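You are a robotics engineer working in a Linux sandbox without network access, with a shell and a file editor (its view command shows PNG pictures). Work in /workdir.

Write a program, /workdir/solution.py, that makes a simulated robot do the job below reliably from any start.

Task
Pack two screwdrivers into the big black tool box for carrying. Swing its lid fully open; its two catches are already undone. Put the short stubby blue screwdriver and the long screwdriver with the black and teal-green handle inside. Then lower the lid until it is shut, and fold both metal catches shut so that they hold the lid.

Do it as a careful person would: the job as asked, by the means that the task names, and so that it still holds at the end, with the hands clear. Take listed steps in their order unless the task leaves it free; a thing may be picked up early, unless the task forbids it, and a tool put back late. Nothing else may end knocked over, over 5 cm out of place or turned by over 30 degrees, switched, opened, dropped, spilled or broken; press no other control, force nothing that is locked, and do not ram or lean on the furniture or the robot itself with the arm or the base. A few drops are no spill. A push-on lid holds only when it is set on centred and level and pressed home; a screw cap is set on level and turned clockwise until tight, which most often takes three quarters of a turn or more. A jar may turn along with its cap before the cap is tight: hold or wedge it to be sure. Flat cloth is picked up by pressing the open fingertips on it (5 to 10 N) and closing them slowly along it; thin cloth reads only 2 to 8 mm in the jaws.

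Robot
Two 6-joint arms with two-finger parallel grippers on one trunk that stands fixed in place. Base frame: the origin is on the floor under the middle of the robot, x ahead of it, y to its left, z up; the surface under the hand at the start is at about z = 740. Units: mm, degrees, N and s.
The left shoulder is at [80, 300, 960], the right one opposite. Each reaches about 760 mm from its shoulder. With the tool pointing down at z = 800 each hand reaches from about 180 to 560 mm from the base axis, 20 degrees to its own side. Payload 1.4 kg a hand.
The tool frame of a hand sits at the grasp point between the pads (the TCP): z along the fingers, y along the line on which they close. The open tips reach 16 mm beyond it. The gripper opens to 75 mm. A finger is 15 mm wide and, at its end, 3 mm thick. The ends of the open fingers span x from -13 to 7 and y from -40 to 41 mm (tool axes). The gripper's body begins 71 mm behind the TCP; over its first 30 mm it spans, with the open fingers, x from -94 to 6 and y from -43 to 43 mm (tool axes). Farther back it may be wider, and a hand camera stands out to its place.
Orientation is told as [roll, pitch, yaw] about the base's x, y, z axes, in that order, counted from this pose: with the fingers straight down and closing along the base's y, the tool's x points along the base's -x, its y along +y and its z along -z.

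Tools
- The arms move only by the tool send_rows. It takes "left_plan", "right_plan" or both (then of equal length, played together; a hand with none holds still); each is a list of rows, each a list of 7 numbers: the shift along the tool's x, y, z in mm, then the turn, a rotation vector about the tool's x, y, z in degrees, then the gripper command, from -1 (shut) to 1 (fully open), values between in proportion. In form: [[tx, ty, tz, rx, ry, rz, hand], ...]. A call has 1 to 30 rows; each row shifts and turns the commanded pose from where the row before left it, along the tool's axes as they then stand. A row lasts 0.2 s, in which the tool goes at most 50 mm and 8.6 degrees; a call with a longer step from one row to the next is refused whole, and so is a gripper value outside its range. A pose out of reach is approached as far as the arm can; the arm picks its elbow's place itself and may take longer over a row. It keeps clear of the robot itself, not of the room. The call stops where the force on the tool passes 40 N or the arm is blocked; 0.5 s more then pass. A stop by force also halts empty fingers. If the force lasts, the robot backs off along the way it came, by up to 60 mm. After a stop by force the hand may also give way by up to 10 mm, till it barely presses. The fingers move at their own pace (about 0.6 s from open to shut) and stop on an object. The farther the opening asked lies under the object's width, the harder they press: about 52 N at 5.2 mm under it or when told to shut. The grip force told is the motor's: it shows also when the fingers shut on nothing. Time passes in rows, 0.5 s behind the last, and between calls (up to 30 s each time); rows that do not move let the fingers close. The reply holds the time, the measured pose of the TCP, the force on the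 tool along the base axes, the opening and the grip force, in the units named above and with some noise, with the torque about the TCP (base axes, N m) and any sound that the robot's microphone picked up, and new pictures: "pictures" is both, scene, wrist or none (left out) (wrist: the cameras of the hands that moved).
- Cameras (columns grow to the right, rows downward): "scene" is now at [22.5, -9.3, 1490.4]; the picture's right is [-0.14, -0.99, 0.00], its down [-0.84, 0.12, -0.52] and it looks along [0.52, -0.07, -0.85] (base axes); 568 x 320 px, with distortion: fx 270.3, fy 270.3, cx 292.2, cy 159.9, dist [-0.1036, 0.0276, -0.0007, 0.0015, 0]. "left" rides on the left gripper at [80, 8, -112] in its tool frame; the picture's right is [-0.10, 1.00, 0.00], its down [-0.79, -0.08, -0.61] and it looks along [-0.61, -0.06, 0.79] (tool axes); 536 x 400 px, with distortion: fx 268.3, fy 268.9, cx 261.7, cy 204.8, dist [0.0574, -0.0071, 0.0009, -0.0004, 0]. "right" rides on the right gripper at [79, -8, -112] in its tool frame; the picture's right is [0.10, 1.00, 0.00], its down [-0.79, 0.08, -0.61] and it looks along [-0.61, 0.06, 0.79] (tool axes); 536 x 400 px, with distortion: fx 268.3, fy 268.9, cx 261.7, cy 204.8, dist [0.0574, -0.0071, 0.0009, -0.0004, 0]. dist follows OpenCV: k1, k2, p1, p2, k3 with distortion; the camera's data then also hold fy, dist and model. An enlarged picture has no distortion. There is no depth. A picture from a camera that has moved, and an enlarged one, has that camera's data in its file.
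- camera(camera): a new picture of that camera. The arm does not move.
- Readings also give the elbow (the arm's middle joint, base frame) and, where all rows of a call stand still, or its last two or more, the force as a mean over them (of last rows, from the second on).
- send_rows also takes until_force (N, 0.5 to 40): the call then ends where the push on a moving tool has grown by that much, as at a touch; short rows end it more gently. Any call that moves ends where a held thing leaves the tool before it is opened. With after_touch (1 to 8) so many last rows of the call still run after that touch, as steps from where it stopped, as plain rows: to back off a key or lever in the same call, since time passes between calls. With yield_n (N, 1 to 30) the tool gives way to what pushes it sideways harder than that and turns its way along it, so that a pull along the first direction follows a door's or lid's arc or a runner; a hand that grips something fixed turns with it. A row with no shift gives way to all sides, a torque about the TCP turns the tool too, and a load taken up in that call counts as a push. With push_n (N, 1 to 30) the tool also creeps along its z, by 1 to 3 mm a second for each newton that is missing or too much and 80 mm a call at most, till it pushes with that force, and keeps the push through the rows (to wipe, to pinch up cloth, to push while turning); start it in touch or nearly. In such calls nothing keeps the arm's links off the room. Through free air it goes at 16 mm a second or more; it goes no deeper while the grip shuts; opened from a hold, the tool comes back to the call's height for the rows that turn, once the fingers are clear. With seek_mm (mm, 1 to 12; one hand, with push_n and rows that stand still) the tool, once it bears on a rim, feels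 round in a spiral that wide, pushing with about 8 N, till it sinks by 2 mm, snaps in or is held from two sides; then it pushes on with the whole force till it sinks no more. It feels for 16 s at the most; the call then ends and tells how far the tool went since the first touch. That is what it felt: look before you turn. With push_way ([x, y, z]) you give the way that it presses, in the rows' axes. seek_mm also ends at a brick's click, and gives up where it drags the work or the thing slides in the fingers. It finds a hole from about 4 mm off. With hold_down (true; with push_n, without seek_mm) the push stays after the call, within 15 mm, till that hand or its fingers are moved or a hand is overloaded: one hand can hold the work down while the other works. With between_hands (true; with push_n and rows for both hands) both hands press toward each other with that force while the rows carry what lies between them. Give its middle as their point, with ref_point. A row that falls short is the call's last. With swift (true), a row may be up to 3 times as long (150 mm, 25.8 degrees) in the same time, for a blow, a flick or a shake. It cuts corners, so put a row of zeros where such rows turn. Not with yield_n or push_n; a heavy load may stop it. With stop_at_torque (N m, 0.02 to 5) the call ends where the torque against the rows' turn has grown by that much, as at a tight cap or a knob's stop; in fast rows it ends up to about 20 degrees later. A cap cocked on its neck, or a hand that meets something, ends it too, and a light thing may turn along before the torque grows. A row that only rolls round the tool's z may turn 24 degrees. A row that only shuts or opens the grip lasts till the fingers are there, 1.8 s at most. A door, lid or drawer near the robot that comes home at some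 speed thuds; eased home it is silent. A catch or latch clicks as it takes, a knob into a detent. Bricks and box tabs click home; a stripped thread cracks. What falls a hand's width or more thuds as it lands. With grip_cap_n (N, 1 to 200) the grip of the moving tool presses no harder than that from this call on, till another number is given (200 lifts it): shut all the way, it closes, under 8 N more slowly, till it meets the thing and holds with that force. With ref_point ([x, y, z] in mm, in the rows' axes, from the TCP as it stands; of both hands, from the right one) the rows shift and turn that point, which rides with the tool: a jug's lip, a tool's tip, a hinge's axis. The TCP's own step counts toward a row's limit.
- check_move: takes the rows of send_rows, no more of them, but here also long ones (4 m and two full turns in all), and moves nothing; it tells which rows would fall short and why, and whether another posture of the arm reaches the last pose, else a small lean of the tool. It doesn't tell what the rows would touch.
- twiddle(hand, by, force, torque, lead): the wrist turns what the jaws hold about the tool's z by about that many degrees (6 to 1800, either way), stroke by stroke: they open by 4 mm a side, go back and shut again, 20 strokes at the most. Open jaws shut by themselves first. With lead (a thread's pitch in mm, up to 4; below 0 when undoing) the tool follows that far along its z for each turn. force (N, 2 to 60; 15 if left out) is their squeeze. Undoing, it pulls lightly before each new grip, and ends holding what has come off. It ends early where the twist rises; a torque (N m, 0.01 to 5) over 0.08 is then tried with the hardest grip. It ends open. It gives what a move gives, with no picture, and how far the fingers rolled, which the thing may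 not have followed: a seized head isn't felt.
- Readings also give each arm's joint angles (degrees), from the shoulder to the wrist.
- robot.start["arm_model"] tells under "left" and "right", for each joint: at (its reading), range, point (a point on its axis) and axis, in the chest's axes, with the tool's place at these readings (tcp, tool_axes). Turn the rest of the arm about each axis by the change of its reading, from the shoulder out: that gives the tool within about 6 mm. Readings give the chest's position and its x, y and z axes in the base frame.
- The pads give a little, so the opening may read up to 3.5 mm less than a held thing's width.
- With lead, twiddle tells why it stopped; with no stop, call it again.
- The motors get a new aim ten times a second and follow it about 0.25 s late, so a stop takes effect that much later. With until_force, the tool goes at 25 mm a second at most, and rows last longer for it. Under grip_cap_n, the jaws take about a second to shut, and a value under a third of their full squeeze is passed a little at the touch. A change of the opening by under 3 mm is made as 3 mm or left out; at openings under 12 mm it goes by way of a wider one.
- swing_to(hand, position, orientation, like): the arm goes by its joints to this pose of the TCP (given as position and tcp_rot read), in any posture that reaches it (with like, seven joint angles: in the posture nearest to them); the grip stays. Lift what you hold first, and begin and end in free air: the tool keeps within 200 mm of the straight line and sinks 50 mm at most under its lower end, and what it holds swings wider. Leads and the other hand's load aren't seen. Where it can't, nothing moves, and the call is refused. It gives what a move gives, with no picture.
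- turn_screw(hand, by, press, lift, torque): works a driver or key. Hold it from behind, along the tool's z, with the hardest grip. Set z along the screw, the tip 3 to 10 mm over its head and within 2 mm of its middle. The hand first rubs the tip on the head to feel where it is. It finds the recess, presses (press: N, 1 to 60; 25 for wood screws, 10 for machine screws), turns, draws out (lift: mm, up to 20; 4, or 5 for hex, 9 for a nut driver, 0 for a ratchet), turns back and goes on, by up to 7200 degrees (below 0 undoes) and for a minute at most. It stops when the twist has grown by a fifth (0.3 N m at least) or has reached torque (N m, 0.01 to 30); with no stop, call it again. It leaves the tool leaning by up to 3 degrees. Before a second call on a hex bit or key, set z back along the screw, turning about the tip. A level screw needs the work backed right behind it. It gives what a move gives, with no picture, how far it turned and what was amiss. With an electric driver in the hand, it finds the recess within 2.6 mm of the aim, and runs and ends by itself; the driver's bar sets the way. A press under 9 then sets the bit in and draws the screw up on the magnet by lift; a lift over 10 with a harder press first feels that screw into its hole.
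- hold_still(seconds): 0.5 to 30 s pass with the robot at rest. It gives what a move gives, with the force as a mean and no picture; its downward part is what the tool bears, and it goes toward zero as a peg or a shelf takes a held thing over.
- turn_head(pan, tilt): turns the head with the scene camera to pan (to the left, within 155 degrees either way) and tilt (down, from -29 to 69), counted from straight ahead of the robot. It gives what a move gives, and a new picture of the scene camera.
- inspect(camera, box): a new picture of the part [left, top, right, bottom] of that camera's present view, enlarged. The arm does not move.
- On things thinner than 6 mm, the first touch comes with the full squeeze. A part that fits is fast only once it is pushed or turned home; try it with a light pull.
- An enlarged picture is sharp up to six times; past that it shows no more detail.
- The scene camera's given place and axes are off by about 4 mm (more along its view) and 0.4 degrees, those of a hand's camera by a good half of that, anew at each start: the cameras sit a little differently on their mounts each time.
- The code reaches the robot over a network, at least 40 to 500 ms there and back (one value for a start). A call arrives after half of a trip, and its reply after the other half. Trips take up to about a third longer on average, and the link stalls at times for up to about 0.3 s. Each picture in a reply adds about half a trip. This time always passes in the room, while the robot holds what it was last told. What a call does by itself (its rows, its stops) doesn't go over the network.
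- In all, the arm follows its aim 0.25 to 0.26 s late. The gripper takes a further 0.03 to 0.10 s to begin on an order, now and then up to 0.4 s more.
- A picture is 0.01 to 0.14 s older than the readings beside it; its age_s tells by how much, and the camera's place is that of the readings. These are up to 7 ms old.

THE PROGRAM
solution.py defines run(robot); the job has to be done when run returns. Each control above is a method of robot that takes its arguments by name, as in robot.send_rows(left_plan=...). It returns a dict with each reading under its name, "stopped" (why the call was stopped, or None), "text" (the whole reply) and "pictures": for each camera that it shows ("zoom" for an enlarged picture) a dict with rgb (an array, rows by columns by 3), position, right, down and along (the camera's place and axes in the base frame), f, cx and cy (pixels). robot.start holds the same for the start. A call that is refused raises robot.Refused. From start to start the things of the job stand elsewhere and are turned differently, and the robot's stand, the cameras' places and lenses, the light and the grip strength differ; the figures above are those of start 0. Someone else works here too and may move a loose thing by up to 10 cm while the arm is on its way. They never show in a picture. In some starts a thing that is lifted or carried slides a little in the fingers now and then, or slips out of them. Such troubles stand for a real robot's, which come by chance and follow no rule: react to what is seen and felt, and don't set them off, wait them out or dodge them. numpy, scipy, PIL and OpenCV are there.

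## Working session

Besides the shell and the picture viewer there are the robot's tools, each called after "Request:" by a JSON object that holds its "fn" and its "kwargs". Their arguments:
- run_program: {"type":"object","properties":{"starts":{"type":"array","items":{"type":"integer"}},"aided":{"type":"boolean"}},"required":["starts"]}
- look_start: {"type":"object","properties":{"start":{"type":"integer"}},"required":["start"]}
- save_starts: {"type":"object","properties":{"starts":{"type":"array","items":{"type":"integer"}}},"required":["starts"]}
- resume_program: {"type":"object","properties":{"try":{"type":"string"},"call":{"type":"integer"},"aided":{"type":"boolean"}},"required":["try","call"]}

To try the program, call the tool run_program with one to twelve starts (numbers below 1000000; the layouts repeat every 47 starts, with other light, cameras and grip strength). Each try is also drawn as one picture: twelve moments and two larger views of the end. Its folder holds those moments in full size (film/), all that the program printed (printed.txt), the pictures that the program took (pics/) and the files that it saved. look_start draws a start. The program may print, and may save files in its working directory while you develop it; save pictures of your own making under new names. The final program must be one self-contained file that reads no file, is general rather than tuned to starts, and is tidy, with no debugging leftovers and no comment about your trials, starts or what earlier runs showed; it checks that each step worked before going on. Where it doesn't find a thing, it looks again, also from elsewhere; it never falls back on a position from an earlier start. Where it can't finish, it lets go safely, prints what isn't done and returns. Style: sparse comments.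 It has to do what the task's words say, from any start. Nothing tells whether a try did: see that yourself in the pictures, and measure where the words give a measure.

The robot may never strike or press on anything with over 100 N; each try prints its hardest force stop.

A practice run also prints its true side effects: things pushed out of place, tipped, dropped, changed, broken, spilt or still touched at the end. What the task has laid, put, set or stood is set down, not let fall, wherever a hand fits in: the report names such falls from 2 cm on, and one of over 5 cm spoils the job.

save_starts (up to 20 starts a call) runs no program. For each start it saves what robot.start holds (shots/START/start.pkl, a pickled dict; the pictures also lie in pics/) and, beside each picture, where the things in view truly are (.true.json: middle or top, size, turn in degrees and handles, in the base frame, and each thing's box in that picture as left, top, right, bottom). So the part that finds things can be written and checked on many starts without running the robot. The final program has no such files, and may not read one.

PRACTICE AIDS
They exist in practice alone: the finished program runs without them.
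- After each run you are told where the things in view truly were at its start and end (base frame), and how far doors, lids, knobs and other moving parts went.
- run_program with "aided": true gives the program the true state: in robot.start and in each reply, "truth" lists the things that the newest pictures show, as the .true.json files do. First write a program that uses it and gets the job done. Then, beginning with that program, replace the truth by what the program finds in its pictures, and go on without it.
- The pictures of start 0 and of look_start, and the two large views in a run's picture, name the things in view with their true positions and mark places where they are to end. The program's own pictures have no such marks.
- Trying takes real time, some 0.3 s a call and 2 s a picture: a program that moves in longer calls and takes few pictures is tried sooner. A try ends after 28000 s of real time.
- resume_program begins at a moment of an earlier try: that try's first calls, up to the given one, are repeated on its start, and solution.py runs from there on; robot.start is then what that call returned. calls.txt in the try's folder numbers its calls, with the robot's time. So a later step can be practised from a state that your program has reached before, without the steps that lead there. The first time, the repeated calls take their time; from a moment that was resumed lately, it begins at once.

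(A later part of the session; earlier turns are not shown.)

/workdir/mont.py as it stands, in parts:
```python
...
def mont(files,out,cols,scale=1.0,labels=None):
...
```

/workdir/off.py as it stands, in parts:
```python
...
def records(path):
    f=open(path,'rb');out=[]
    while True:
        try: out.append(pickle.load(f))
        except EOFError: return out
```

```bash
cd /workdir; cat src/f_job.py; cat deveyes.py devtrace.py
```

```text
# ---------------------------------------------------------------- the job

NO_LOAD = np.zeros((0, 4))


class Job:
    def __init__(self, robot):
        self.robot = robot
        self.left, self.right = Arm(robot, "left"), Arm(robot, "right")
        self.eyes = Eyes(robot, (self.left, self.right))
        self.box = self.bound = self.grip = self.held = self.box_home = None
        self.catches = [Box.CATCH_OPEN] * 2
        self.drivers, self.bearable = {}, Pinch.STRAINED

    def survey(self):
        self.box = self.eyes.find_box()
        self.bound = self.eyes.right_bound(self.box)
        self.wall = Block("wall", np.zeros(3), np.eye(3), [230, -1000, 0], [1300, self.bound, 1130])
        self.front_arm, self.back_arm = (self.left, self.right)[::self.box.side]
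        for kind in Stubby, Long:
            self.locate(kind)

    def look_at_box(self, lid=None):
        self.box = self.eyes.follow_box(self.box, lid)
        return self.box

    def locate(self, kind):
        """Finds a screwdriver with the head's camera, or else with the hand's from a row of places."""
        driver = self.eyes.find_driver(kind, self.box)
        if not driver:
            for arm in self.left, self.right:
                self.park(arm)
            driver = self.eyes.find_driver(kind, self.look_at_box())
        views = [self.box.at([-70, 0, 270])] + [[x, y, 930] for y in (self.bound + 90, -110) for x in (380, 520)]
        for place in views:
            if driver:
                break
            with suppress(Trouble):
                self.travel(self.right, np.array(place, float), straddle(0, 10, 0))
                driver = self.eyes.sight_driver(self.right, kind, self.box)
        if not driver:
            raise Trouble(f"the {kind.NAME} is nowhere to be seen")
        self.drivers[kind] = driver
        return driver

    def travel(self, arm, p, R):
        other = self.left if arm is self.right else self.right
        balls = other.kin.balls(other.q, other.shape())[:-6]
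        hand = Block("hand", np.zeros(3), np.eye(3), (balls[:, :3] - balls[:, 3:]).min(0),
                     (balls[:, :3] + balls[:, 3:]).max(0))
        arm.travel(p, R, self.box.blocks(self.catches) + [self.wall, slab(60), hand])
        arm.settle(p, R)

    def park(self, arm):
        place = np.array([340.0, 320 if arm is self.left else max(-290, self.bound + 75), 950.0])
        if norm(place - arm.p) > 30:
            self.travel(arm, place, straddle(0, 15, 0))

    # ------------------------------------------------------------ lid

    def take_bar(self, farthest):
        arm = self.back_arm
        self.park(self.front_arm)
        self.grip = grip = BarGrip(arm.kin, farthest, [self.wall])
        log('grip', grip.cost, grip.values)  # DEV
        arm.set_opening(grip.OPENING, grip_cap_n=200)
        planned = self.box
        _, R, hover = grip.pose(planned, planned.lid)
        self.travel(arm, hover, R)
        box = self.look_at_box(planned.lid)
        if norm(box.origin - planned.origin) > 20 or abs(box.yaw - planned.yaw) > 6:
            raise Trouble("the box has been moved")
        p, R, hover = grip.pose(box, box.lid)
        self.eyes.picture(arm.side)  # DEV
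        arm.line(p + 0.5 * (hover - p), R)
        arm.line(p, R, 6)
        arm.settle(p, R, 6, 1)
        arm.set_opening(0, grip_cap_n=12)
        if not self.holds_bar():
            self.leave_bar()
            raise Trouble("the hand missed the lid's bar")

    def holds_bar(self):
        return 9 < self.back_arm.width < 22

    def leave_bar(self):
        arm = self.back_arm
        arm.play([(arm.p, arm.R)], step=3)
        arm.set_opening(self.grip.OPENING - 8, grip_cap_n=200)
        p, _, hover = self.grip.pose(self.box, self.box.lid)
        arm.line(arm.p + 1.2 * (hover - p))

    def swing_lid(self, goal):
        if abs(self.look_at_box().lid - goal) < 4:
            return
        self.take_bar(self.box)
        arm, box = self.back_arm, self.box
        offset = arm.p - self.grip.pose(box, box.lid)[0]
        log('offset', offset)  # DEV
        way = np.sign(goal - box.lid)
        angles = np.r_[np.arange(box.lid, goal - 12 * way, 2.5 * way), goal + way * np.arange(-12, 4, 0.6)]
        poses = [(p + offset, R) for p, R, _ in (self.grip.pose(box, lid) for lid in angles)]
        reached = 0
        for _ in range(3):
            with suppress(Trouble):
                arm.glide(poses[reached:], forces=[box.lifting_force(lid) for lid in angles[reached:]])
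                reached = -1
                break
            reached = int(np.argmin([norm(p - arm.p) for p, _ in poses]))
            if not self.holds_bar():
                break
        self.box = box.with_lid(np.clip(angles[reached], 0, box.OPEN))
        self.leave_bar()
        if abs(self.look_at_box().lid - goal) > 4:
            raise Trouble(f"the lid stands at {self.box.lid:.0f} degrees")

    def open_lid(self):
        for kind in self.drivers:
            self.make_room(kind)
        self.swing_lid(Box.OPEN)

    def slide_box(self, goal):
        """Draws the shut box by its bar along the table to this place."""
        self.take_bar(max(self.box, self.box.shifted(goal - self.box.origin), key=lambda box: box.x))
        arm, shift = self.back_arm, goal - self.box.origin
        steps = np.linspace(0, 1, 2 + int(norm(shift) / 5))
        try:
            arm.glide([(arm.p + t * shift, arm.R) for t in steps], forces=[5.5 * unit(shift)] * len(steps))
            self.box = self.box.shifted(shift)
        finally:
            self.leave_bar()
        self.park(arm)
        self.look_at_box(0.0)

    # ------------------------------------------------------------ screwdrivers

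    def around(self, box, kind):
        """What stands in the way of handling this screwdriver."""
        return box.blocks() + [self.wall] + [d.block(8) for other, d in self.drivers.items() if other is not kind]

    def picks(self, driver, box):
        blocks = self.around(box, type(driver))
        picks = [Pick(self.right.kin, driver, tilt, grasp, blocks) for tilt in Pick.TILTS for grasp in driver.GRASPS]
        return sorted(picks, key=lambda pick: pick.cost)

    def plan_put(self, driver, p, R):
        return Put(self.right.kin, self.box, type(driver), driver.hold(p, R), self.around(self.box, type(driver)))

    def plan_transfer(self, driver):
        best, least = None, np.inf
        for pick in self.picks(driver, self.box):
            if pick.cost < least:
                cost = pick.cost + self.plan_put(driver, *pick.pose(driver)[:2]).cost
                best, least = (pick, cost) if cost < least else (best, least)
        return best

    def make_room(self, kind):
        """Lays a screwdriver a little aside if the open lid would bar the way to it."""
        driver, opened = self.drivers[kind], self.box.with_lid(Box.OPEN)
        cramped = self.picks(driver, opened)[0].cost
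        if self.box.holds(driver.origin) or cramped < Pick.CRAMPED:
            return
        shifts = [np.array([x, y, 0.0]) for x in range(-90, 31, 30) for y in range(-90, 91, 15)]
        free = [shift for shift in shifts if self.eyes.bare(driver.shifted(shift).footprint(), but=driver)]
        costs = [self.picks(driver.shifted(shift), opened)[0].cost + 0.05 * norm(shift) for shift in free]
        log('room', cramped, len(free), min(costs + [1e3]), free[int(np.argmin(costs))] if free else None)  # DEV
        if not free or min(costs) > 0.7 * cramped:
            return
        goal = driver.origin + free[int(np.argmin(costs))]
        self.swing_lid(0.0)
        self.take(kind, lambda driver: self.picks(driver, self.box)[0])
        self.lay_aside(goal - self.held[0].origin)
        self.park(self.right)
        self.locate(kind)

    def take(self, kind, choose):
        """Picks a screwdriver off the table. Keeps its pose as the jaws shut, with the hand's."""
        arm, driver = self.right, self.drivers[kind]
        self.park(self.left)
        arm.set_opening(Pick.OPENING, grip_cap_n=200)
        for _ in range(4):
            pick = choose(driver)
            log('pick', kind.NAME, pick.cost, pick.tilt, pick.grasp, pick.values)  # DEV
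            if pick.cost > Pick.HOPELESS:
                raise Trouble(f"the hand cannot get at the {kind.NAME}")
            _, R, hover = pick.pose(driver)
            self.travel(arm, hover, R)
            seen = self.eyes.sight_driver(arm, kind, self.box)
            if seen and norm(seen.origin - driver.origin) < 28 and seen.axes[:, 0] @ driver.axes[:, 0] > 0.97:
                break
            driver = self.drivers[kind] = seen or self.locate(kind)
        else:
            raise Trouble(f"the {kind.NAME} is not where it was seen")
        p, R, hover = pick.pose(seen)
        near = p + 0.4 * (hover - p)
        arm.line(near, R)
        arm.settle(near, R, 3)
        arm.line(p - 6 * UP, R, 5)
        arm.set_opening(0)
        log('grasp miss', arm.p - p)  # DEV
        self.held = seen, arm.p, arm.R
        arm.load = kind.balls(arm.R.T @ (seen.origin - arm.p), arm.R.T @ seen.axes) + [0, 0, 0, 6]
        if not self.holding():
            arm.set_opening(Pick.OPENING)
        arm.line(hover + 10 * UP, R)
        self.check_hold(kind)

    def holding(self):
        if self.right.opening > 0 or not 20 < self.right.width < 42:
            self.held, self.right.load = None, NO_LOAD
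        return self.held is not None

    def check_hold(self, kind):
        if not self.holding():
            raise Trouble(f"the {kind.NAME} is not in the hand")

    def set_down(self, kind, p, R, hover):
        arm = self.right
        near = p + 35 * unit(hover - p)
        arm.line(near, R)
        arm.line(p - 10 * UP, R, 5)
        log('put miss', arm.p - p)  # DEV
        self.check_hold(kind)
        if arm.p[2] > p[2] + 16:
            arm.line(hover, R)
            raise Trouble(f"the {kind.NAME} does not get down to the ground")
        arm.set_opening(Put.OPENING)
        self.held, arm.load = None, NO_LOAD
        arm.line(hover, R)

    def lay_aside(self, shift):
        driver, p, R = self.held
        hover = p + shift + 70 * unit(UP - R[:, 2])
        self.travel(self.right, hover, R)
        self.set_down(type(driver), p + shift, R, hover)

    def pack(self, kind):
        if not self.holding():
            self.look_at_box()
            if self.box.holds(self.locate(kind).origin):
                return
            self.make_room(kind)
            self.swing_lid(Box.OPEN)
            self.take(kind, self.plan_transfer)
        planned = self.look_at_box(Box.OPEN)
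        put = self.plan_put(*self.held)
        log('put', put.cost, put.values)  # DEV
        _, R, hover, _ = put.pose(planned)
        self.travel(self.right, hover, R)
        self.check_hold(kind)
        box = self.look_at_box(Box.OPEN)
        if norm(box.origin - planned.origin) > 15 or abs(box.yaw - planned.yaw) > 5:
            raise Trouble("the box has been moved")
        p, R, hover, _ = put.pose(box)
        self.set_down(kind, p, R, hover)
        self.drivers[kind] = self.eyes.sight_driver(self.right, kind, box) or self.locate(kind)
        if not box.holds(self.drivers[kind].origin):
            raise Trouble(f"the {kind.NAME} is not in the box")

    # ------------------------------------------------------------ catches

    def plan_pinch(self, box, k):
        catches = [4.0 if i == k else angle for i, angle in enumerate(self.catches)]
        return Pinch(self.front_arm.kin, box, k, box.blocks(catches) + [self.wall, slab(45)])

    def draw_near(self, k):
        """Slides the box toward the robot as far as it takes to bring a catch within reach."""
        box, costs = self.box, {}
        for pull in range(0, 121, 20):
            strip = box.at([[-box.HALF_LENGTH - pull, across, 0] for across in range(-90, 91, 15)])
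            if pull > 40 and not self.eyes.bare(strip):
                break
            costs[pull] = self.plan_pinch(box.shifted(-pull * box.along), k).cost
            if costs[pull] < self.bearable / 2:
                break
        log('pulls', costs)  # DEV
        if costs[0] > self.bearable and min(costs, key=costs.get):
            self.box_home = box.origin if self.box_home is None else self.box_home
            self.slide_box(box.origin - min(costs, key=costs.get) * box.along)

    def fold_catch(self, k):
        arm = self.front_arm
        self.park(self.back_arm)
        self.look_at_box(0.0)
        self.draw_near(k)
        pinch = self.plan_pinch(self.box, k)
        log('pinch', k, pinch.cost, pinch.values)  # DEV
        arm.set_opening(0, grip_cap_n=200)
        planned, R, clicks = self.box, pinch.axes(self.box), arm.clicks
        self.travel(arm, pinch.fold(planned)[0], R)
        box = self.look_at_box(0.0)
        if norm(box.origin - planned.origin) > 20 or abs(box.yaw - planned.yaw) > 6:
            raise Trouble("the box has been moved")
        self.eyes.picture(arm.side)  # DEV
        way = [arm.p] + pinch.fold(box)
        arm.glide([(a + t * (b - a), R) for a, b in zip(way, way[1:]) for t in (0.33, 0.67, 1)])
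        for lead, height in Pinch.EFFORTS:
            if arm.clicks > clicks:
                break
            self.squeeze(pinch, lead, height)
        if arm.clicks == clicks:
            self.bearable = Pinch.EASY
            raise Trouble("the catch does not click")
        self.catches[k] = 0.0

    def squeeze(self, pinch, lead, height):
        """Leans on the lid so that the fingertips grip, and shuts the jaws over its edge."""
        arm, box = self.front_arm, self.box
        p, R, hover = pinch.pose(box)
        arm.line(hover, R)
        arm.set_opening(pinch.OPENING)
        arm.settle(hover, R)
        arm.line(p - 15 * UP, R, 6)
        log('tips', [box.local(arm.p + arm.R @ t).round() for t in pinch.tips(box, 75)])  # DEV
        self.eyes.picture(arm.side)  # DEV
        on_lid, on_catch = pinch.tips(box, pinch.OPENING - 20)
        give = arm.kin.give(arm.q, on_lid, -UP) + arm.kin.give(arm.q, on_catch, -0.42 * box.front)
        force = min(lead / norm(arm.kin.forward(arm.q + give)[0] - arm.p), 22.0)
        shares = [0.4, 0.6, 0.8] + [1] * 8 + [0.7, 0.4, 0.1]
        openings = np.interp(range(len(shares)), [3, 8], [pinch.OPENING, pinch.opening_at(box, height) - 2])
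        arm.play([arm.kin.command(arm.q + share * force * give) for share in shares], 49, 8.5, list(openings))
        log('squeeze', lead, height, force, arm.clicks)  # DEV
        arm.line(hover, R)

    def restore_box(self):
        if self.box_home is not None and norm(self.look_at_box(0.0).origin - self.box_home) > 22:
            self.slide_box(self.box_home)
            if norm(self.box.origin - self.box_home) > 30:
                raise Trouble("the box is not back in its place")

    # ------------------------------------------------------------ all in all

    def withdraw(self):
        for arm in self.left, self.right:
            self.park(arm)

    def persist(self, step, attempts=6):
        for _ in range(attempts):
            try:
                step()
                return True
            except (Trouble, self.robot.Refused) as trouble:
                print(f"Hitch: {trouble}.")
                log('TROUBLE', trouble)  # DEV
        return False

    def let_go(self):
        if self.box is None or self.bound is None:
            return
        if self.holding():
            self.persist(lambda: self.holding() and self.lay_aside(np.zeros(3)), 2)
        self.persist(self.withdraw, 2)


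def run(robot):
    job = Job(robot)
    steps = [("finding the box and the screwdrivers", job.survey),
             ("opening the lid", job.open_lid),
             ("packing the stubby screwdriver", lambda: job.pack(Stubby)),
             ("packing the long screwdriver", lambda: job.pack(Long)),
             ("shutting the lid", lambda: job.swing_lid(0.0)),
             ("folding the near catch", lambda: job.fold_catch(0)),
             ("folding the far catch", lambda: job.fold_catch(1)),
             ("leaving the box in its place", job.restore_box),
             ("drawing the hands back", job.withdraw)]
    for i, (_, step) in enumerate(steps):
        if not job.persist(step):
            job.let_go()
            print("Not done: " + "; ".join(name for name, _ in steps[i:]) + ".")
            return
    print("Both screwdrivers are in the box, its lid is shut and both catches have clicked.")


class Eyes:
    def __init__(self, robot, arms):
        self.robot, self.arms = robot, arms
    def picture(self, camera):
        r = self.robot.camera(camera=camera); shot(camera, r, self.arms)
    def zoom(self, what, points):
        p = self.wide
        d = np.array(points, float) - p['position']; z = d @ p['along']
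        u, v = p['cx'] + p['f'] * (d @ p['right']) / z, p['cy'] + p['f'] * (d @ p['down']) / z
        r = self.robot.inspect(camera='scene', box=[int(max(u.min(), 0)), int(max(v.min(), 0)), int(min(u.max(), 568)), int(min(v.max(), 320))])
        shot(what, r, self.arms)
    def find_box(self):
        r = self.robot.turn_head(pan=0, tilt=52); shot('wide', r, self.arms); self.wide = r['pictures']['scene']
        self.st = TRUTH['stubby screwdriver']['centre']
        return truebox(TRUTH)
    def bare(self, points, but=None):
        return but is None or abs(np.mean(points, 0)[1] - but.origin[1] + 38) < 10
    def right_bound(self, box):
        return self.st[1] - 242
    def follow_box(self, box, lid=None):
        self.zoom('box', box.at([[u, f, h] for u in (-225, 225) for f in (-220, 170) for h in (0, 340 if lid != 0 else 190)]))
        return truebox(TRUTH)
    def find_driver(self, kind, box):
        self.zoom('drivers', [[x, y, TABLE] for x in (250, 800) for y in (-420, 40)])
        return truedriver(TRUTH, kind)
    def sight_driver(self, arm, kind, box):
        r = self.robot.camera(camera=arm.side); shot('sight ' + kind.NAME, r, self.arms)
        return truedriver(TRUTH, kind)


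import pickle
np.set_printoptions(precision=1, suppress=True, linewidth=200)
LOG = open('log.txt', 'w', buffering=1); DATA = open('data.pkl', 'wb', buffering=0); SHOTS = open('shots.pkl', 'wb', buffering=0)
TRUTH = {}
def log(*a): print(*[round(float(x), 1) if isinstance(x, float) else x for x in a], file=LOG)
def tr(reply):
    TRUTH.update({t['name']: t for t in reply.get('truth', [])})
    return TRUTH
def trace(a, pose):
    r = a.reply; T = tr(r); s = ''
    if 'tool box' in T: s += f" box {T['tool box']['centre'][:2]} {T['tool box']['yaw']}"
    for n in ('tool box lid', 'tool box left catch', 'tool box right catch'):
        if n in T: s += f" {T[n]['now']}"
    for n in ('stubby screwdriver', 'screwdriver'):
        if n in T and a.side == 'right' and norm(T[n]['centre'] - a.p) < 150: s += f" {n[:4]}{np.round(T[n]['centre']).astype(int)}{T[n]['yaw']:.0f}/{T[n]['tilt']}"
    skip = ('left_', 'right_', 'chest', 'head', 'time', 'right joints', 'left joints', 'stops so')
    extra = [l for l in r['text'].split('\n') if not l.startswith(skip)]
    DATA.write(pickle.dumps((a.side, pose[0], pose[1], {k: v for k, v in r.items() if k not in ('pictures',)})))
    log(f"  {a.side[0]} t{r['time_s']} p{np.round(a.p).astype(int)} lag{np.round(a.p-pose[0]).astype(int)} F{np.round(r[a.side+'_ft_force']).astype(int)} w{a.width}{s}", r['stopped'] or '', *extra)
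def shot(what, reply, arms):
    SHOTS.write(pickle.dumps(dict(what=what, pics={k: {**p, 'rgb': cv2.imencode('.png', p['rgb'])[1]} for k, p in reply['pictures'].items()}, truth=dict(tr(reply)), q=[a.q for a in arms], width=[a.width for a in arms], p=[a.p for a in arms], R=[a.R for a in arms])))
def truebox(T):
    c = np.array(T['tool box']['centre']); a = np.array(T['tool box left catch']['pivot']); b = np.array(T['tool box right catch']['pivot'])
    d = (b - a) * np.sign((b - a)[0])
    return Box(c[0], c[1], np.degrees(np.arctan2(d[1], d[0])), 1 if (a + b)[1] / 2 > c[1] else -1, T['tool box lid']['now'])
def truedriver(T, kind):
    t = T['stubby screwdriver' if kind is Stubby else 'screwdriver']
    yaw = (t['yaw'] - 90 + 90) % 180 - 90
    return kind(np.array(t['centre']) - (16 if kind is Stubby else 70) * heading(yaw), turn(UP, yaw))
```

```bash
cd /workdir; cat lg.sh; ./lg.sh runs/024_start3 200 | grep -n "" | sed -n '1,200p' | cut -c1-190 | awk 'NR<20 || NR>48' | head -90
```

```text
#!/bin/bash
# compact view of a log
cut -c1-${2:-210} $1/log.txt | sed 's/ 60.0 60.0//; s/\.0,/,/g; s/\.0\]/]/g; s/  */ /g'
1: l t9.6 p[339 320 950] lag[ 1 0 -1] F[ 4 -1 1] w75.0 box [688, 71] 174.0 -0.0 
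2:grip 7.8 [-46. 44.7 40.5 97.8]
3: r t12.6 p[ 394 -302 876] lag[0 0 0] F[0 0 0] w44.0 box [688, 71] 174.0 -0.0 
4: r t17.7 p[616 47 960] lag[ 0 -4 2] F[-7 -4 -1] w44.0 box [688, 71] 174.0 -0.0 
5: r t20.8 p[629 60 942] lag[ 1 -2 5] F[-6 -4 -1] w44.0 box [688, 71] 174.0 -0.0 
6: r t23.0 p[643 75 924] lag[ 1 -2 6] F[-7 -4 -1] w44.0 box [688, 71] 174.0 -0.0 
7: r t27.2 p[642 72 919] lag[ 0 -6 2] F[-1 -2 2] w14.9 box [688, 72] 174.0 -0.0 
8:offset [-0.2 -4.5 -3.8]
9: r t34.2 p[633 -52 964] lag[ 4 -2 -2] F[4 2 0] w13.9 box [688, 72] 173.0 63.7 
10: r t41.2 p[ 626 -112 934] lag[ 4 -1 -27] F[ 2 1 -1] w13.9 box [685, 70] 173.0 93.9 
11: r t43.8 p[ 625 -118 929] lag[ 4 0 -30] F[-1 2 0] w13.9 box [685, 69] 173.0 97.4 
12: r t47.0 p[ 625 -118 927] lag[ 0 0 -2] F[ 1 0 -1] w13.9 box [685, 69] 173.0 98.1 
13: r t49.3 p[ 625 -118 927] lag[ 0 0 -2] F[ 0 0 -1] w36.0 box [685, 70] 173.0 105.0 
14: r t51.6 p[ 590 -173 915] lag[ 2 1 -9] F[ 2 0 -3] w36.0 box [685, 70] 173.0 105.0 
15: r t57.4 p[ 589 -173 915] lag[ 1 2 -9] F[ 1 0 -3] w53.9 box [685, 70] 173.0 105.0 
16:pick stubby screwdriver 4.1 18 0.0 [-7.1 15.1 0. ]
17: r t69.8 p[ 571 -154 821] lag[ 0 -1 4] F[-5 -1 0] w53.9 box [685, 70] 173.0 105.0 stub[ 610 -140 755]90/90 scre[ 476 -227 756]94/89 
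18: r t72.5 p[ 585 -145 787] lag[-1 -1 5] F[-4 -1 1] w53.9 box [685, 70] 173.0 105.0 stub[ 610 -140 755]90/90 scre[ 476 -227 756]94/89 
19: r t75.0 p[ 592 -140 756] lag[-3 -1 4] F[-7 -2 1] w53.9 box [685, 70] 173.0 105.0 stub[ 610 -140 755]90/90 scre[ 476 -227 756]94/89 
49:grip 6.9 [-46. 45.7 36.6 97.2]
50: r t172.6 p[540 146 914] lag[ 1 0 -6] F[5 4 1] w42.5 box [681, 70] 173.0 105.0 
51: r t180.4 p[ 634 -154 1077] lag[ 2 1 -3] F[ 4 1 -1] w42.5 box [681, 70] 173.0 105.0 
52: r t184.9 p[ 582 -154 937] lag[1 1 4] F[1 0 1] w42.5 box [681, 70] 173.0 105.0 
53: r t186.3 p[ 583 -154 939] lag[ -2 1 -10] F[ 0 1 -3] w42.5 box [681, 70] 173.0 105.0 
54: r t189.5 p[ 599 -132 944] lag[-1 -2 4] F[-2 0 0] w42.5 box [681, 70] 173.0 105.0 
55: r t191.8 p[ 612 -114 953] lag[-2 -7 11] F[-5 -3 3] w42.5 box [682, 70] 173.0 105.0 
56: r t193.2 p[ 614 -111 954] lag[ 0 -8 14] F[-5 -3 3] w42.2 box [682, 70] 173.0 105.0 
57: r t197.4 p[ 614 -106 943] lag[ 0 -3 3] F[ 0 -1 2] w0.0 box [682, 70] 173.0 105.0 
58: r t198.9 p[ 614 -106 942] lag[ 0 -1 0] F[0 0 0] w0.0 box [682, 70] 173.0 105.0 
59: r t201.2 p[ 614 -108 952] lag[ 0 -2 9] F[ 0 1 -1] w36.0 box [682, 70] 173.0 105.0 
60: r t203.5 p[ 578 -163 941] lag[ 1 2 -8] F[ 4 0 -2] w36.0 box [682, 70] 173.0 105.0 
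61:TROUBLE the hand missed the lid's bar
62:grip 7.0 [-45.9 45.5 36.7 97.1]
63: r t207.1 p[ 577 -163 942] lag[ 0 2 -6] F[ 3 1 -2] w44.0 box [682, 70] 173.0 105.0 
64: r t208.7 p[ 586 -156 943] lag[-1 -2 6] F[-3 -1 3] w44.0 box [682, 70] 173.0 105.0 
65: r t211.8 p[ 599 -132 945] lag[-3 -2 6] F[-4 0 2] w44.0 box [682, 70] 173.0 105.0 
66: r t213.9 p[ 615 -113 954] lag[-1 -6 12] F[-4 -2 3] w44.0 box [682, 71] 173.0 105.0 
67: r t215.3 p[ 615 -113 954] lag[ 0 -9 18] F[-5 -2 3] w44.0 box [682, 71] 173.0 105.0 
68: r t219.7 p[ 615 -106 941] lag[ 0 -3 5] F[-1 -1 2] w0.0 box [682, 71] 173.0 105.0 
69: r t221.1 p[ 615 -107 941] lag[ 0 -1 0] F[ 1 0 -1] w0.0 box [682, 71] 173.0 105.0 
70: r t223.4 p[ 615 -108 952] lag[ 0 -2 10] F[0 0 0] w36.0 box [682, 71] 173.0 105.0 
71: r t225.8 p[ 579 -164 941] lag[ 1 1 -7] F[ 4 0 -3] w36.0 box [682, 71] 173.0 105.0 
72:TROUBLE the hand missed the lid's bar
73:grip 7.1 [-46. 45.6 37.2 97.3]
74: r t229.6 p[ 578 -164 943] lag[ 0 1 -6] F[ 2 1 -2] w44.0 box [682, 71] 173.0 105.0 
75: r t231.2 p[ 586 -153 944] lag[-1 -1 8] F[-3 0 2] w44.0 box [682, 71] 173.0 105.0 
76: r t234.3 p[ 599 -130 946] lag[-2 -1 7] F[-3 -1 3] w44.0 box [682, 71] 173.0 105.0 
77: r t236.5 p[ 614 -111 954] lag[-1 -5 12] F[-5 -2 2] w44.0 box [682, 71] 173.0 105.0 
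78: r t237.9 p[ 614 -111 954] lag[ 0 -9 18] F[-6 -4 5] w43.7 box [682, 71] 173.0 105.0 
79: r t242.1 p[ 614 -104 943] lag[ 0 -2 7] F[-3 1 2] w0.0 box [682, 71] 173.0 105.0 
80: r t243.6 p[ 614 -104 943] lag[0 0 0] F[0 1 0] w0.0 box [682, 71] 173.0 105.0 
81: r t245.8 p[ 614 -106 952] lag[ 0 -2 9] F[-1 -1 0] w35.6 box [683, 71] 173.0 105.0 
82: r t248.2 p[ 578 -163 941] lag[ 1 0 -7] F[ 3 1 -3] w36.0 box [683, 71] 173.0 105.0 
83:TROUBLE the hand missed the lid's bar
84:grip 7.2 [-46. 45.1 38.6 97.4]
85: r t252.0 p[ 578 -163 942] lag[ 1 0 -7] F[ 2 0 -4] w44.0 box [683, 71] 173.0 105.0 
86: r t253.5 p[ 587 -156 944] lag[-1 -4 8] F[-2 -1 2] w44.0 box [683, 71] 173.0 105.0 
87: r t256.8 p[ 602 -131 943] lag[-1 -1 4] F[ 1 -1 -2] w44.0 box [683, 71] 173.0 105.0 
88: r t259.0 p[ 616 -109 953] lag[-1 -3 10] F[-2 -1 1] w44.0 box [688, 77] 174.0 105.0 
89: r t263.3 p[ 617 -109 946] lag[-1 -3 4] F[-3 -1 1] w0.0 box [688, 77] 174.0 105.0 
90: r t264.6 p[ 617 -110 946] lag[ 0 -1 0] F[ 0 0 -1] w0.0 box [688, 77] 174.0 105.0 
91: r t266.8 p[ 617 -110 949] lag[ 0 -1 3] F[ 0 0 -2] w36.0 box [688, 77] 174.0 105.0 
92: r t269.3 p[ 582 -166 938] lag[ 2 1 -7] F[ 4 0 -3] w36.0 box [688, 77] 174.0 105.0 
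93:TROUBLE the hand missed the lid's bar
94:grip 8.3 [-46. 45. 41.4 98.3]
95: r t272.7 p[ 581 -166 939] lag[ 1 1 -7] F[ 3 0 -3] w44.0 box [688, 77] 174.0 105.0 
96: r t274.5 p[ 597 -150 940] lag[-1 -1 4] F[-3 -1 3] w44.0 box [688, 77] 174.0 105.0 
97: r t277.6 p[ 609 -127 944] lag[-2 -2 5] F[-5 -1 2] w44.0 box [688, 77] 174.0 105.0 
98: r t279.8 p[ 624 -108 954] lag[-1 -7 12] F[-4 -2 3] w44.0 box [688, 77] 174.0 105.0 
99: r t281.2 p[ 625 -108 954] lag[ -1 -10 19] F[-6 -4 4] w43.7 box [688, 77] 174.0 105.0 
100: r t285.8 p[ 626 -101 944] lag[ 0 -3 9] F[-2 -1 1] w0.0 box [688, 78] 174.0 105.0 
101: r t287.6 p[ 626 -102 944] lag[ 0 -1 0] F[ 0 0 -1] w0.0 box [688, 78] 174.0 105.0 
102: r t289.7 p[ 626 -103 952] lag[ 0 -2 8] F[-1 -1 0] w36.0 box [688, 78] 174.0 105.0 
103: r t292.1 p[ 592 -159 940] lag[ 2 1 -8] F[ 2 0 -3] w36.0 box [688, 78] 174.0 105.0 
104:TROUBLE the hand missed the lid's bar
105:grip 8.4 [-46. 44.7 42. 98.8]
106: r t295.7 p[ 591 -159 941] lag[ 1 1 -7] F[ 2 0 -2] w44.0 box [688, 78] 174.0 105.0 
107: r t297.2 p[ 598 -150 944] lag[-1 -2 9] F[-3 -1 3] w44.0 box [688, 78] 174.0 105.0 
108: r t298.6 p[ 596 -150 934] lag[ 1 -3 8] F[ 1 -1 2] w44.0 box [688, 78] 174.0 105.0 
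109: r t299.9 p[ 596 -148 937] lag[ -2 -2 -13] F[ 0 -1 -3] w44.0 box [688, 78] 174.0 105.0 
110: r t303.1 p[ 611 -126 944] lag[-2 -2 6] F[-4 -1 2] w44.0 box [688, 78] 174.0 105.0 
111: r t305.3 p[ 626 -107 954] lag[ 0 -6 12] F[-5 -2 4] w44.0 box [690, 79] 175.0 105.0 
112: r t306.7 p[ 626 -106 954] lag[ 3 -9 23] F[ 0 -3 4] w43.7 box [690, 79] 175.0 105.0 
113: r t310.9 p[624 -99 939] lag[ 1 -2 8] F[ 1 0 -1] w0.0 box [690, 79] 175.0 105.0 
114: r t312.4 p[ 624 -100 938] lag[ 0 -1 -1] F[ 0 0 -1] w0.0 box [690, 79] 175.0 105.0 
115: r t314.8 p[ 624 -103 951] lag[ 0 -3 13] F[-1 0 1] w35.6 box [690, 79] 175.0 105.0 
116: r t317.2 p[ 592 -159 938] lag[ 3 1 -8] F[ 3 1 -3] w36.0 box [690, 79] 175.0 105.0 
117:TROUBLE the hand missed the lid's bar
118: r t324.1 p[ 339 -291 951] lag[ 0 0 -2] F[-1 -1 -2] w36.0 box [690, 79] 175.0 105.0 
119: r t325.5 p[ 339 -291 951] lag[ 1 0 -2] F[ 1 -1 -2] w36.0 box [690, 79] 175.0 105.0 
```

```bash
cd /workdir; ./lg.sh runs/024_start10 200 | cut -c1-190 | head -40; ls runs/024_start10 runs/024_start10/film; cat off.py dbg.py mont.py
```

```text
 l t6.7 p[340 320 950] lag[ 1 -1 -1] F[ 3 -1 2] w74.9 box [640, 95] 178.0 -0.0 
grip 14.8 [-46. 44.2 29.2 56.5]
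 r t9.5 p[ 388 -225 876] lag[0 0 0] F[0 0 0] w44.2 box [640, 95] 178.0 -0.0 
 r t13.9 p[571 74 968] lag[ 0 -2 4] F[ 0 -1 1] w44.2 box [640, 95] 178.0 -0.0 
 r t15.5 p[582 84 944] lag[ 0 -2 4] F[-4 -2 0] w44.2 box [640, 95] 178.0 -0.0 
 r t17.3 p[593 96 923] lag[ 0 -2 5] F[-8 -7 -1] w44.2 box [640, 95] 178.0 -0.0 
 r t21.1 p[594 98 923] lag[1 0 5] F[-6 -5 0] w14.7 box [640, 95] 178.0 -0.0 
offset [ 0.4 0.9 -0.1]
 r t27.7 p[584 -11 969] lag[ -5 14 -12] F[ 8 6 -2] w14.1 box [621, 57] -176.0 36.4 
 r t34.2 p[591 -75 972] lag[0 8 7] F[3 2 2] w15.4 box [621, 57] -176.0 66.5 
 r t36.4 p[592 -83 970] lag[0 6 9] F[4 3 3] w15.4 box [621, 57] -176.0 70.2 
 r t37.8 p[592 -82 970] lag[-1 1 0] F[-6 -1 0] w15.4 box [621, 57] -176.0 70.3 
 r t39.6 p[591 -81 971] lag[-1 1 0] F[-3 0 0] w36.5 box [621, 57] -176.0 62.1 
 r t41.5 p[ 562 -129 1003] lag[ 4 2 -2] F[ 3 1 -1] w36.2 box [621, 57] -176.0 -0.0 heard: thud
TROUBLE the lid stands at -0 degrees
room 88.7 10 11.6 [-30. -45. 0.]
 r t50.0 p[ 562 -129 1003] lag[ 4 2 -2] F[ 4 1 -1] w54.4 box [621, 57] -176.0 -0.0 
pick stubby screwdriver 9.8 37 0.0 [11.4 16.8 1.3]
 r t55.8 p[ 629 -100 823] lag[2 0 5] F[-11 -3 1] w54.4 box [621, 57] -176.0 -0.0 stub[660 -90 755]90/90 scre[ 526 -177 756]94/90 
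 r t57.5 p[638 -94 788] lag[ 0 -2 6] F[-10 -3 1] w54.4 box [621, 57] -176.0 -0.0 stub[660 -90 755]90/90 scre[ 526 -177 756]94/90 
 r t59.7 p[645 -92 756] lag[ 0 -3 5] F[-9 -3 2] w54.4 box [621, 57] -176.0 -0.0 stub[660 -90 755]90/90 scre[ 526 -177 756]94/90 
 r t61.6 p[648 -90 758] lag[ 3 -2 7] F[-5 -1 2] w31.0 box [621, 57] -176.0 -0.0 stub[664 -88 756]99/90 scre[ 526 -177 756]94/90 
grasp miss [ 3.5 -0.5 -3. ]
 r t63.8 p[ 625 -101 825] lag[ 0 1 -12] F[11 4 -3] w31.0 box [621, 57] -176.0 -0.0 stub[641 -95 820]98/91 scre[ 526 -177 756]94/90 
 r t66.6 p[ 593 -150 817] lag[ -4 0 -11] F[ 0 1 -2] w31.0 box [621, 57] -176.0 -0.0 stub[ 608 -143 814]99/91 scre[ 526 -177 756]94/90 
 r t67.6 p[ 594 -150 821] lag[ -5 -1 -13] F[ 3 2 -1] w31.0 box [621, 57] -176.0 -0.0 stub[ 609 -143 818]99/90 scre[ 526 -177 756]94/90 
 r t68.6 p[ 602 -147 830] lag[ -3 -1 -11] F[ 8 1 -2] w31.0 box [621, 57] -176.0 -0.0 stub[ 618 -144 827]99/88 scre[ 526 -177 756]94/90 
 r t70.2 p[ 605 -144 788] lag[-4 -4 0] F[-6 -2 1] w31.0 box [621, 57] -176.0 -0.0 stub[ 621 -141 786]99/90 scre[ 526 -177 756]94/90 
 r t72.7 p[ 622 -136 757] lag[ 3 -1 12] F[-7 -1 4] w31.0 box [621, 57] -176.0 -0.0 stub[ 638 -133 756]99/88 scre[ 526 -177 756]94/90 
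put miss [ 4.5 -0.1 -1. ]
 r t74.5 p[ 621 -136 754] lag[ 2 -1 9] F[-4 -1 1] w41.9 box [621, 57] -176.0 -0.0 stub[ 639 -132 755]99/90 scre[ 526 -177 756]94/89 
 r t76.7 p[ 597 -148 820] lag[ 2 2 -6] F[ 5 1 -2] w41.9 box [621, 57] -176.0 -0.0 stub[ 639 -132 755]99/90 scre[ 526 -177 756]94/89 
 r t81.9 p[ 341 -257 950] lag[ 4 3 -1] F[3 0 1] w41.9 box [621, 57] -176.0 -0.0 
grip 33.2 [-46. 32.8 30.6 45. ]
 r t85.8 p[ 340 -257 950] lag[ 4 2 -1] F[3 0 1] w44.8 box [621, 57] -176.0 -0.0 
 r t91.2 p[554 27 966] lag[ 0 -3 2] F[-6 -4 -1] w44.8 box [621, 57] -176.0 -0.0 
 r t93.1 p[565 40 943] lag[-2 -3 2] F[-6 -4 -1] w44.8 box [621, 57] -176.0 -0.0 
 r t94.8 p[576 53 923] lag[-1 -3 4] F[-6 -4 -2] w44.8 box [621, 57] -176.0 -0.0 
 r t98.4 p[576 54 923] lag[ 0 -2 4] F[-5 -3 0] w15.0 box [621, 57] -176.0 -0.0 
offset [1. 0.5 0.4]
runs/024_start10:
calls.txt
data.pkl
film
film.png
log.txt
pics
printed.txt
shots.pkl
solution.py

runs/024_start10/film:
00_0s.png
01_14s.png
02_40s.png
03_62s.png
04_82s.png
05_112s.png
06_136s.png
07_178s.png
08_218s.png
09_267s.png
10_339s.png
11_384s.png
import pickle,json,numpy as np,glob
def lib(*pre):
    g={'trace':lambda *a:None}
    src=''.join(open(f).read() for f in sorted(glob.glob('/workdir/src/*.py')) if not pre or f.split('/')[-1][0] in pre)
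    exec(compile(src,'sol','exec'),g); return g
from dbg import truth
def layout(i,g):
    T=truth(i%47); s=pickle.load(open(f'/workdir/shots/{i%47}/start.pkl','rb'))
    c=np.array(T['tool box']['centre']);a=np.array(T['tool box left catch']['pivot']);b=np.array(T['tool box right catch']['pivot'])
    d=b-a
    if d[0]<0:d=-d
    yaw=np.degrees(np.arctan2(d[1],d[0]));side=1 if (a+b)[1]/2>c[1] else -1
    box=g['Box'](c[0],c[1],yaw,side)
    st=np.array(T['stubby screwdriver']['centre']);lo=np.array(T['screwdriver']['centre'])
    comp=g['Block']('computer',np.array([st[0]-131,st[1]-396,740]),g['turn']([0,0,1],-5.),[-192,-145,0],[192,145,364])
    return s,box,st,lo,comp
def records(path):
    f=open(path,'rb');out=[]
    while True:
        try: out.append(pickle.load(f))
        except EOFError: return out
import json,cv2,numpy as np,glob
def load(f):
    f=f.replace('.png','')
    p=json.load(open(f+'.json'))
    p={k:(np.array(v) if isinstance(v,list) else v) for k,v in p.items()}
    p['rgb']=cv2.imread(f+'.png')[...,::-1].copy()
    return p
def project(p,P):
    P=np.atleast_2d(np.array(P,float));d=P-p['position'];z=d@p['along']
    x=d@p['right']/z;y=d@p['down']/z
    if p.get('dist') is not None:
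        k1,k2,p1,p2,k3=p['dist'];r=x*x+y*y;g=1+k1*r+k2*r*r+k3*r**3
        x,y=x*g+2*p1*x*y+p2*(r+2*x*x),y*g+p1*(r+2*y*y)+2*p2*x*y
    return np.c_[p['cx']+p['f']*x,p['cy']+p.get('fy',p['f'])*y]
def truth(i):
    T={}
    for c in ['scene','left','right']:
        for t in json.load(open(f'shots/{i}/pics/000_{c}.true.json'))['things']: T.setdefault(t['name'],t)
    return T
def draw(p,polys,sc=1,col=(0,255,0),im=None):
    if im is None: im=cv2.resize(p['rgb'][...,::-1],None,fx=sc,fy=sc,interpolation=cv2.INTER_CUBIC)
    for P in polys:
        P=np.array(P,float).reshape(-1,3)
        if len(P)>1: P=np.concatenate([np.linspace(a,b,12) for a,b in zip(P[:-1],P[1:])])
        ok=((P-p['position'])@p['along'])>20
        if not ok.any(): continue
        uv=(project(p,P[ok])+0.5)*sc-0.5
        uv=uv[(np.abs(uv)<5000).all(1)]
        if len(uv)==1: cv2.circle(im,tuple(np.round(uv[0]).astype(int)),3,col,1)
        elif len(uv): cv2.polylines(im,[np.round(uv*16).astype(np.int32)],False,col,1,cv2.LINE_AA,4)
    return im
import sys,cv2,numpy as np
def mont(files,out,cols,scale=1.0,labels=None):
    ims=[cv2.imread(f) if isinstance(f,str) else f for f in files]
    h=max(i.shape[0] for i in ims);w=max(i.shape[1] for i in ims)
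    rows=(len(ims)+cols-1)//cols
    M=np.zeros((rows*h,cols*w,3),np.uint8)
    for k,i in enumerate(ims):
        i=i.copy()
        if labels: cv2.putText(i,str(labels[k]),(4,18),0,0.6,(0,255,255),2)
        M[k//cols*h:k//cols*h+i.shape[0],k%cols*w:k%cols*w+i.shape[1]]=i
    if scale!=1: M=cv2.resize(M,None,fx=scale,fy=scale,interpolation=cv2.INTER_AREA if scale<1 else cv2.INTER_CUBIC)
    cv2.imwrite(out,M)
if __name__=='__main__':
    out=sys.argv[1];cols=int(sys.argv[2]);sc=float(sys.argv[3]);fs=sys.argv[4:]
    mont(fs,out,cols,sc,[f.split('/')[-1][:-4] for f in fs])
```

```bash
cd /workdir; cat > sh.py <<'EOF'
import pickle,cv2,numpy as np
from off import records
def shots(run):
    out=records(f'/workdir/runs/{run}/shots.pkl')
    for s in out:
        for k,p in s['pics'].items():
            p['rgb']=cv2.imdecode(p['rgb'],1)
            for n in ('position','right','down','along'): p[n]=np.array(p[n],float)
    return out
EOF
python -c "
from sh import *
from mont import mont
S=shots('024_start3')
for i,s in enumerate(S): print(i,s['what'],list(s['pics']),np.round(s['p'][1]),end=' | ')
idx=[i for i,s in enumerate(S) if s['what']=='right'][:3]
ims=[];
for i in idx:
    ims.append(S[i]['pics']['right']['rgb'][...,::-1]); ims.append(list(S[i-1]['pics'].values())[0]['rgb'][...,::-1])
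mont(ims[:4],'v/a.png',2)
"
```

```text
0 wide ['scene'] [ 394. -301.  876.] | 1 drivers ['zoom'] [ 394. -301.  876.] | 2 drivers ['zoom'] [ 394. -301.  876.] | 3 box ['zoom'] [ 394. -301.  876.] | 4 box ['zoom'] [616.  47. 960.] | 5 right ['right'] [616.  47. 960.] | 6 box ['zoom'] [ 590. -173.  915.] | 7 box ['zoom'] [ 590. -173.  915.] | 8 drivers ['zoom'] [ 590. -173.  915.] | 9 box ['zoom'] [ 590. -173.  915.] | 10 sight stubby screwdriver ['right'] [ 571. -154.  821.] | 11 box ['zoom'] [ 568. -154.  825.] | 12 box ['zoom'] [524.  66. 911.] | 13 sight stubby screwdriver ['right'] [527.  69. 911.] | 14 box ['zoom'] [527.  69. 911.] | 15 drivers ['zoom'] [527.  69. 911.] | 16 box ['zoom'] [527.  69. 911.] | 17 sight long screwdriver ['right'] [ 349. -236.  818.] | 18 box ['zoom'] [ 342. -236.  826.] | 19 box ['zoom'] [538. 144. 910.] | 20 sight long screwdriver ['right'] [540. 146. 914.] | 21 box ['zoom'] [540. 146. 914.] | 22 box ['zoom'] [ 583. -154.  939.] | 23 right ['right'] [ 583. -154.  939.] | 24 box ['zoom'] [ 578. -163.  941.] | 25 box ['zoom'] [ 586. -156.  943.] | 26 right ['right'] [ 586. -156.  943.] | 27 box ['zoom'] [ 579. -164.  941.] | 28 box ['zoom'] [ 586. -153.  944.] | 29 right ['right'] [ 586. -153.  944.] | 30 box ['zoom'] [ 578. -163.  941.] | 31 box ['zoom'] [ 587. -156.  944.] | 32 right ['right'] [ 587. -156.  944.] | 33 box ['zoom'] [ 582. -166.  938.] | 34 box ['zoom'] [ 597. -150.  940.] | 35 right ['right'] [ 597. -150.  940.] | 36 box ['zoom'] [ 592. -159.  940.] | 37 box ['zoom'] [ 596. -148.  937.] | 38 right ['right'] [ 596. -148.  937.] | 
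```

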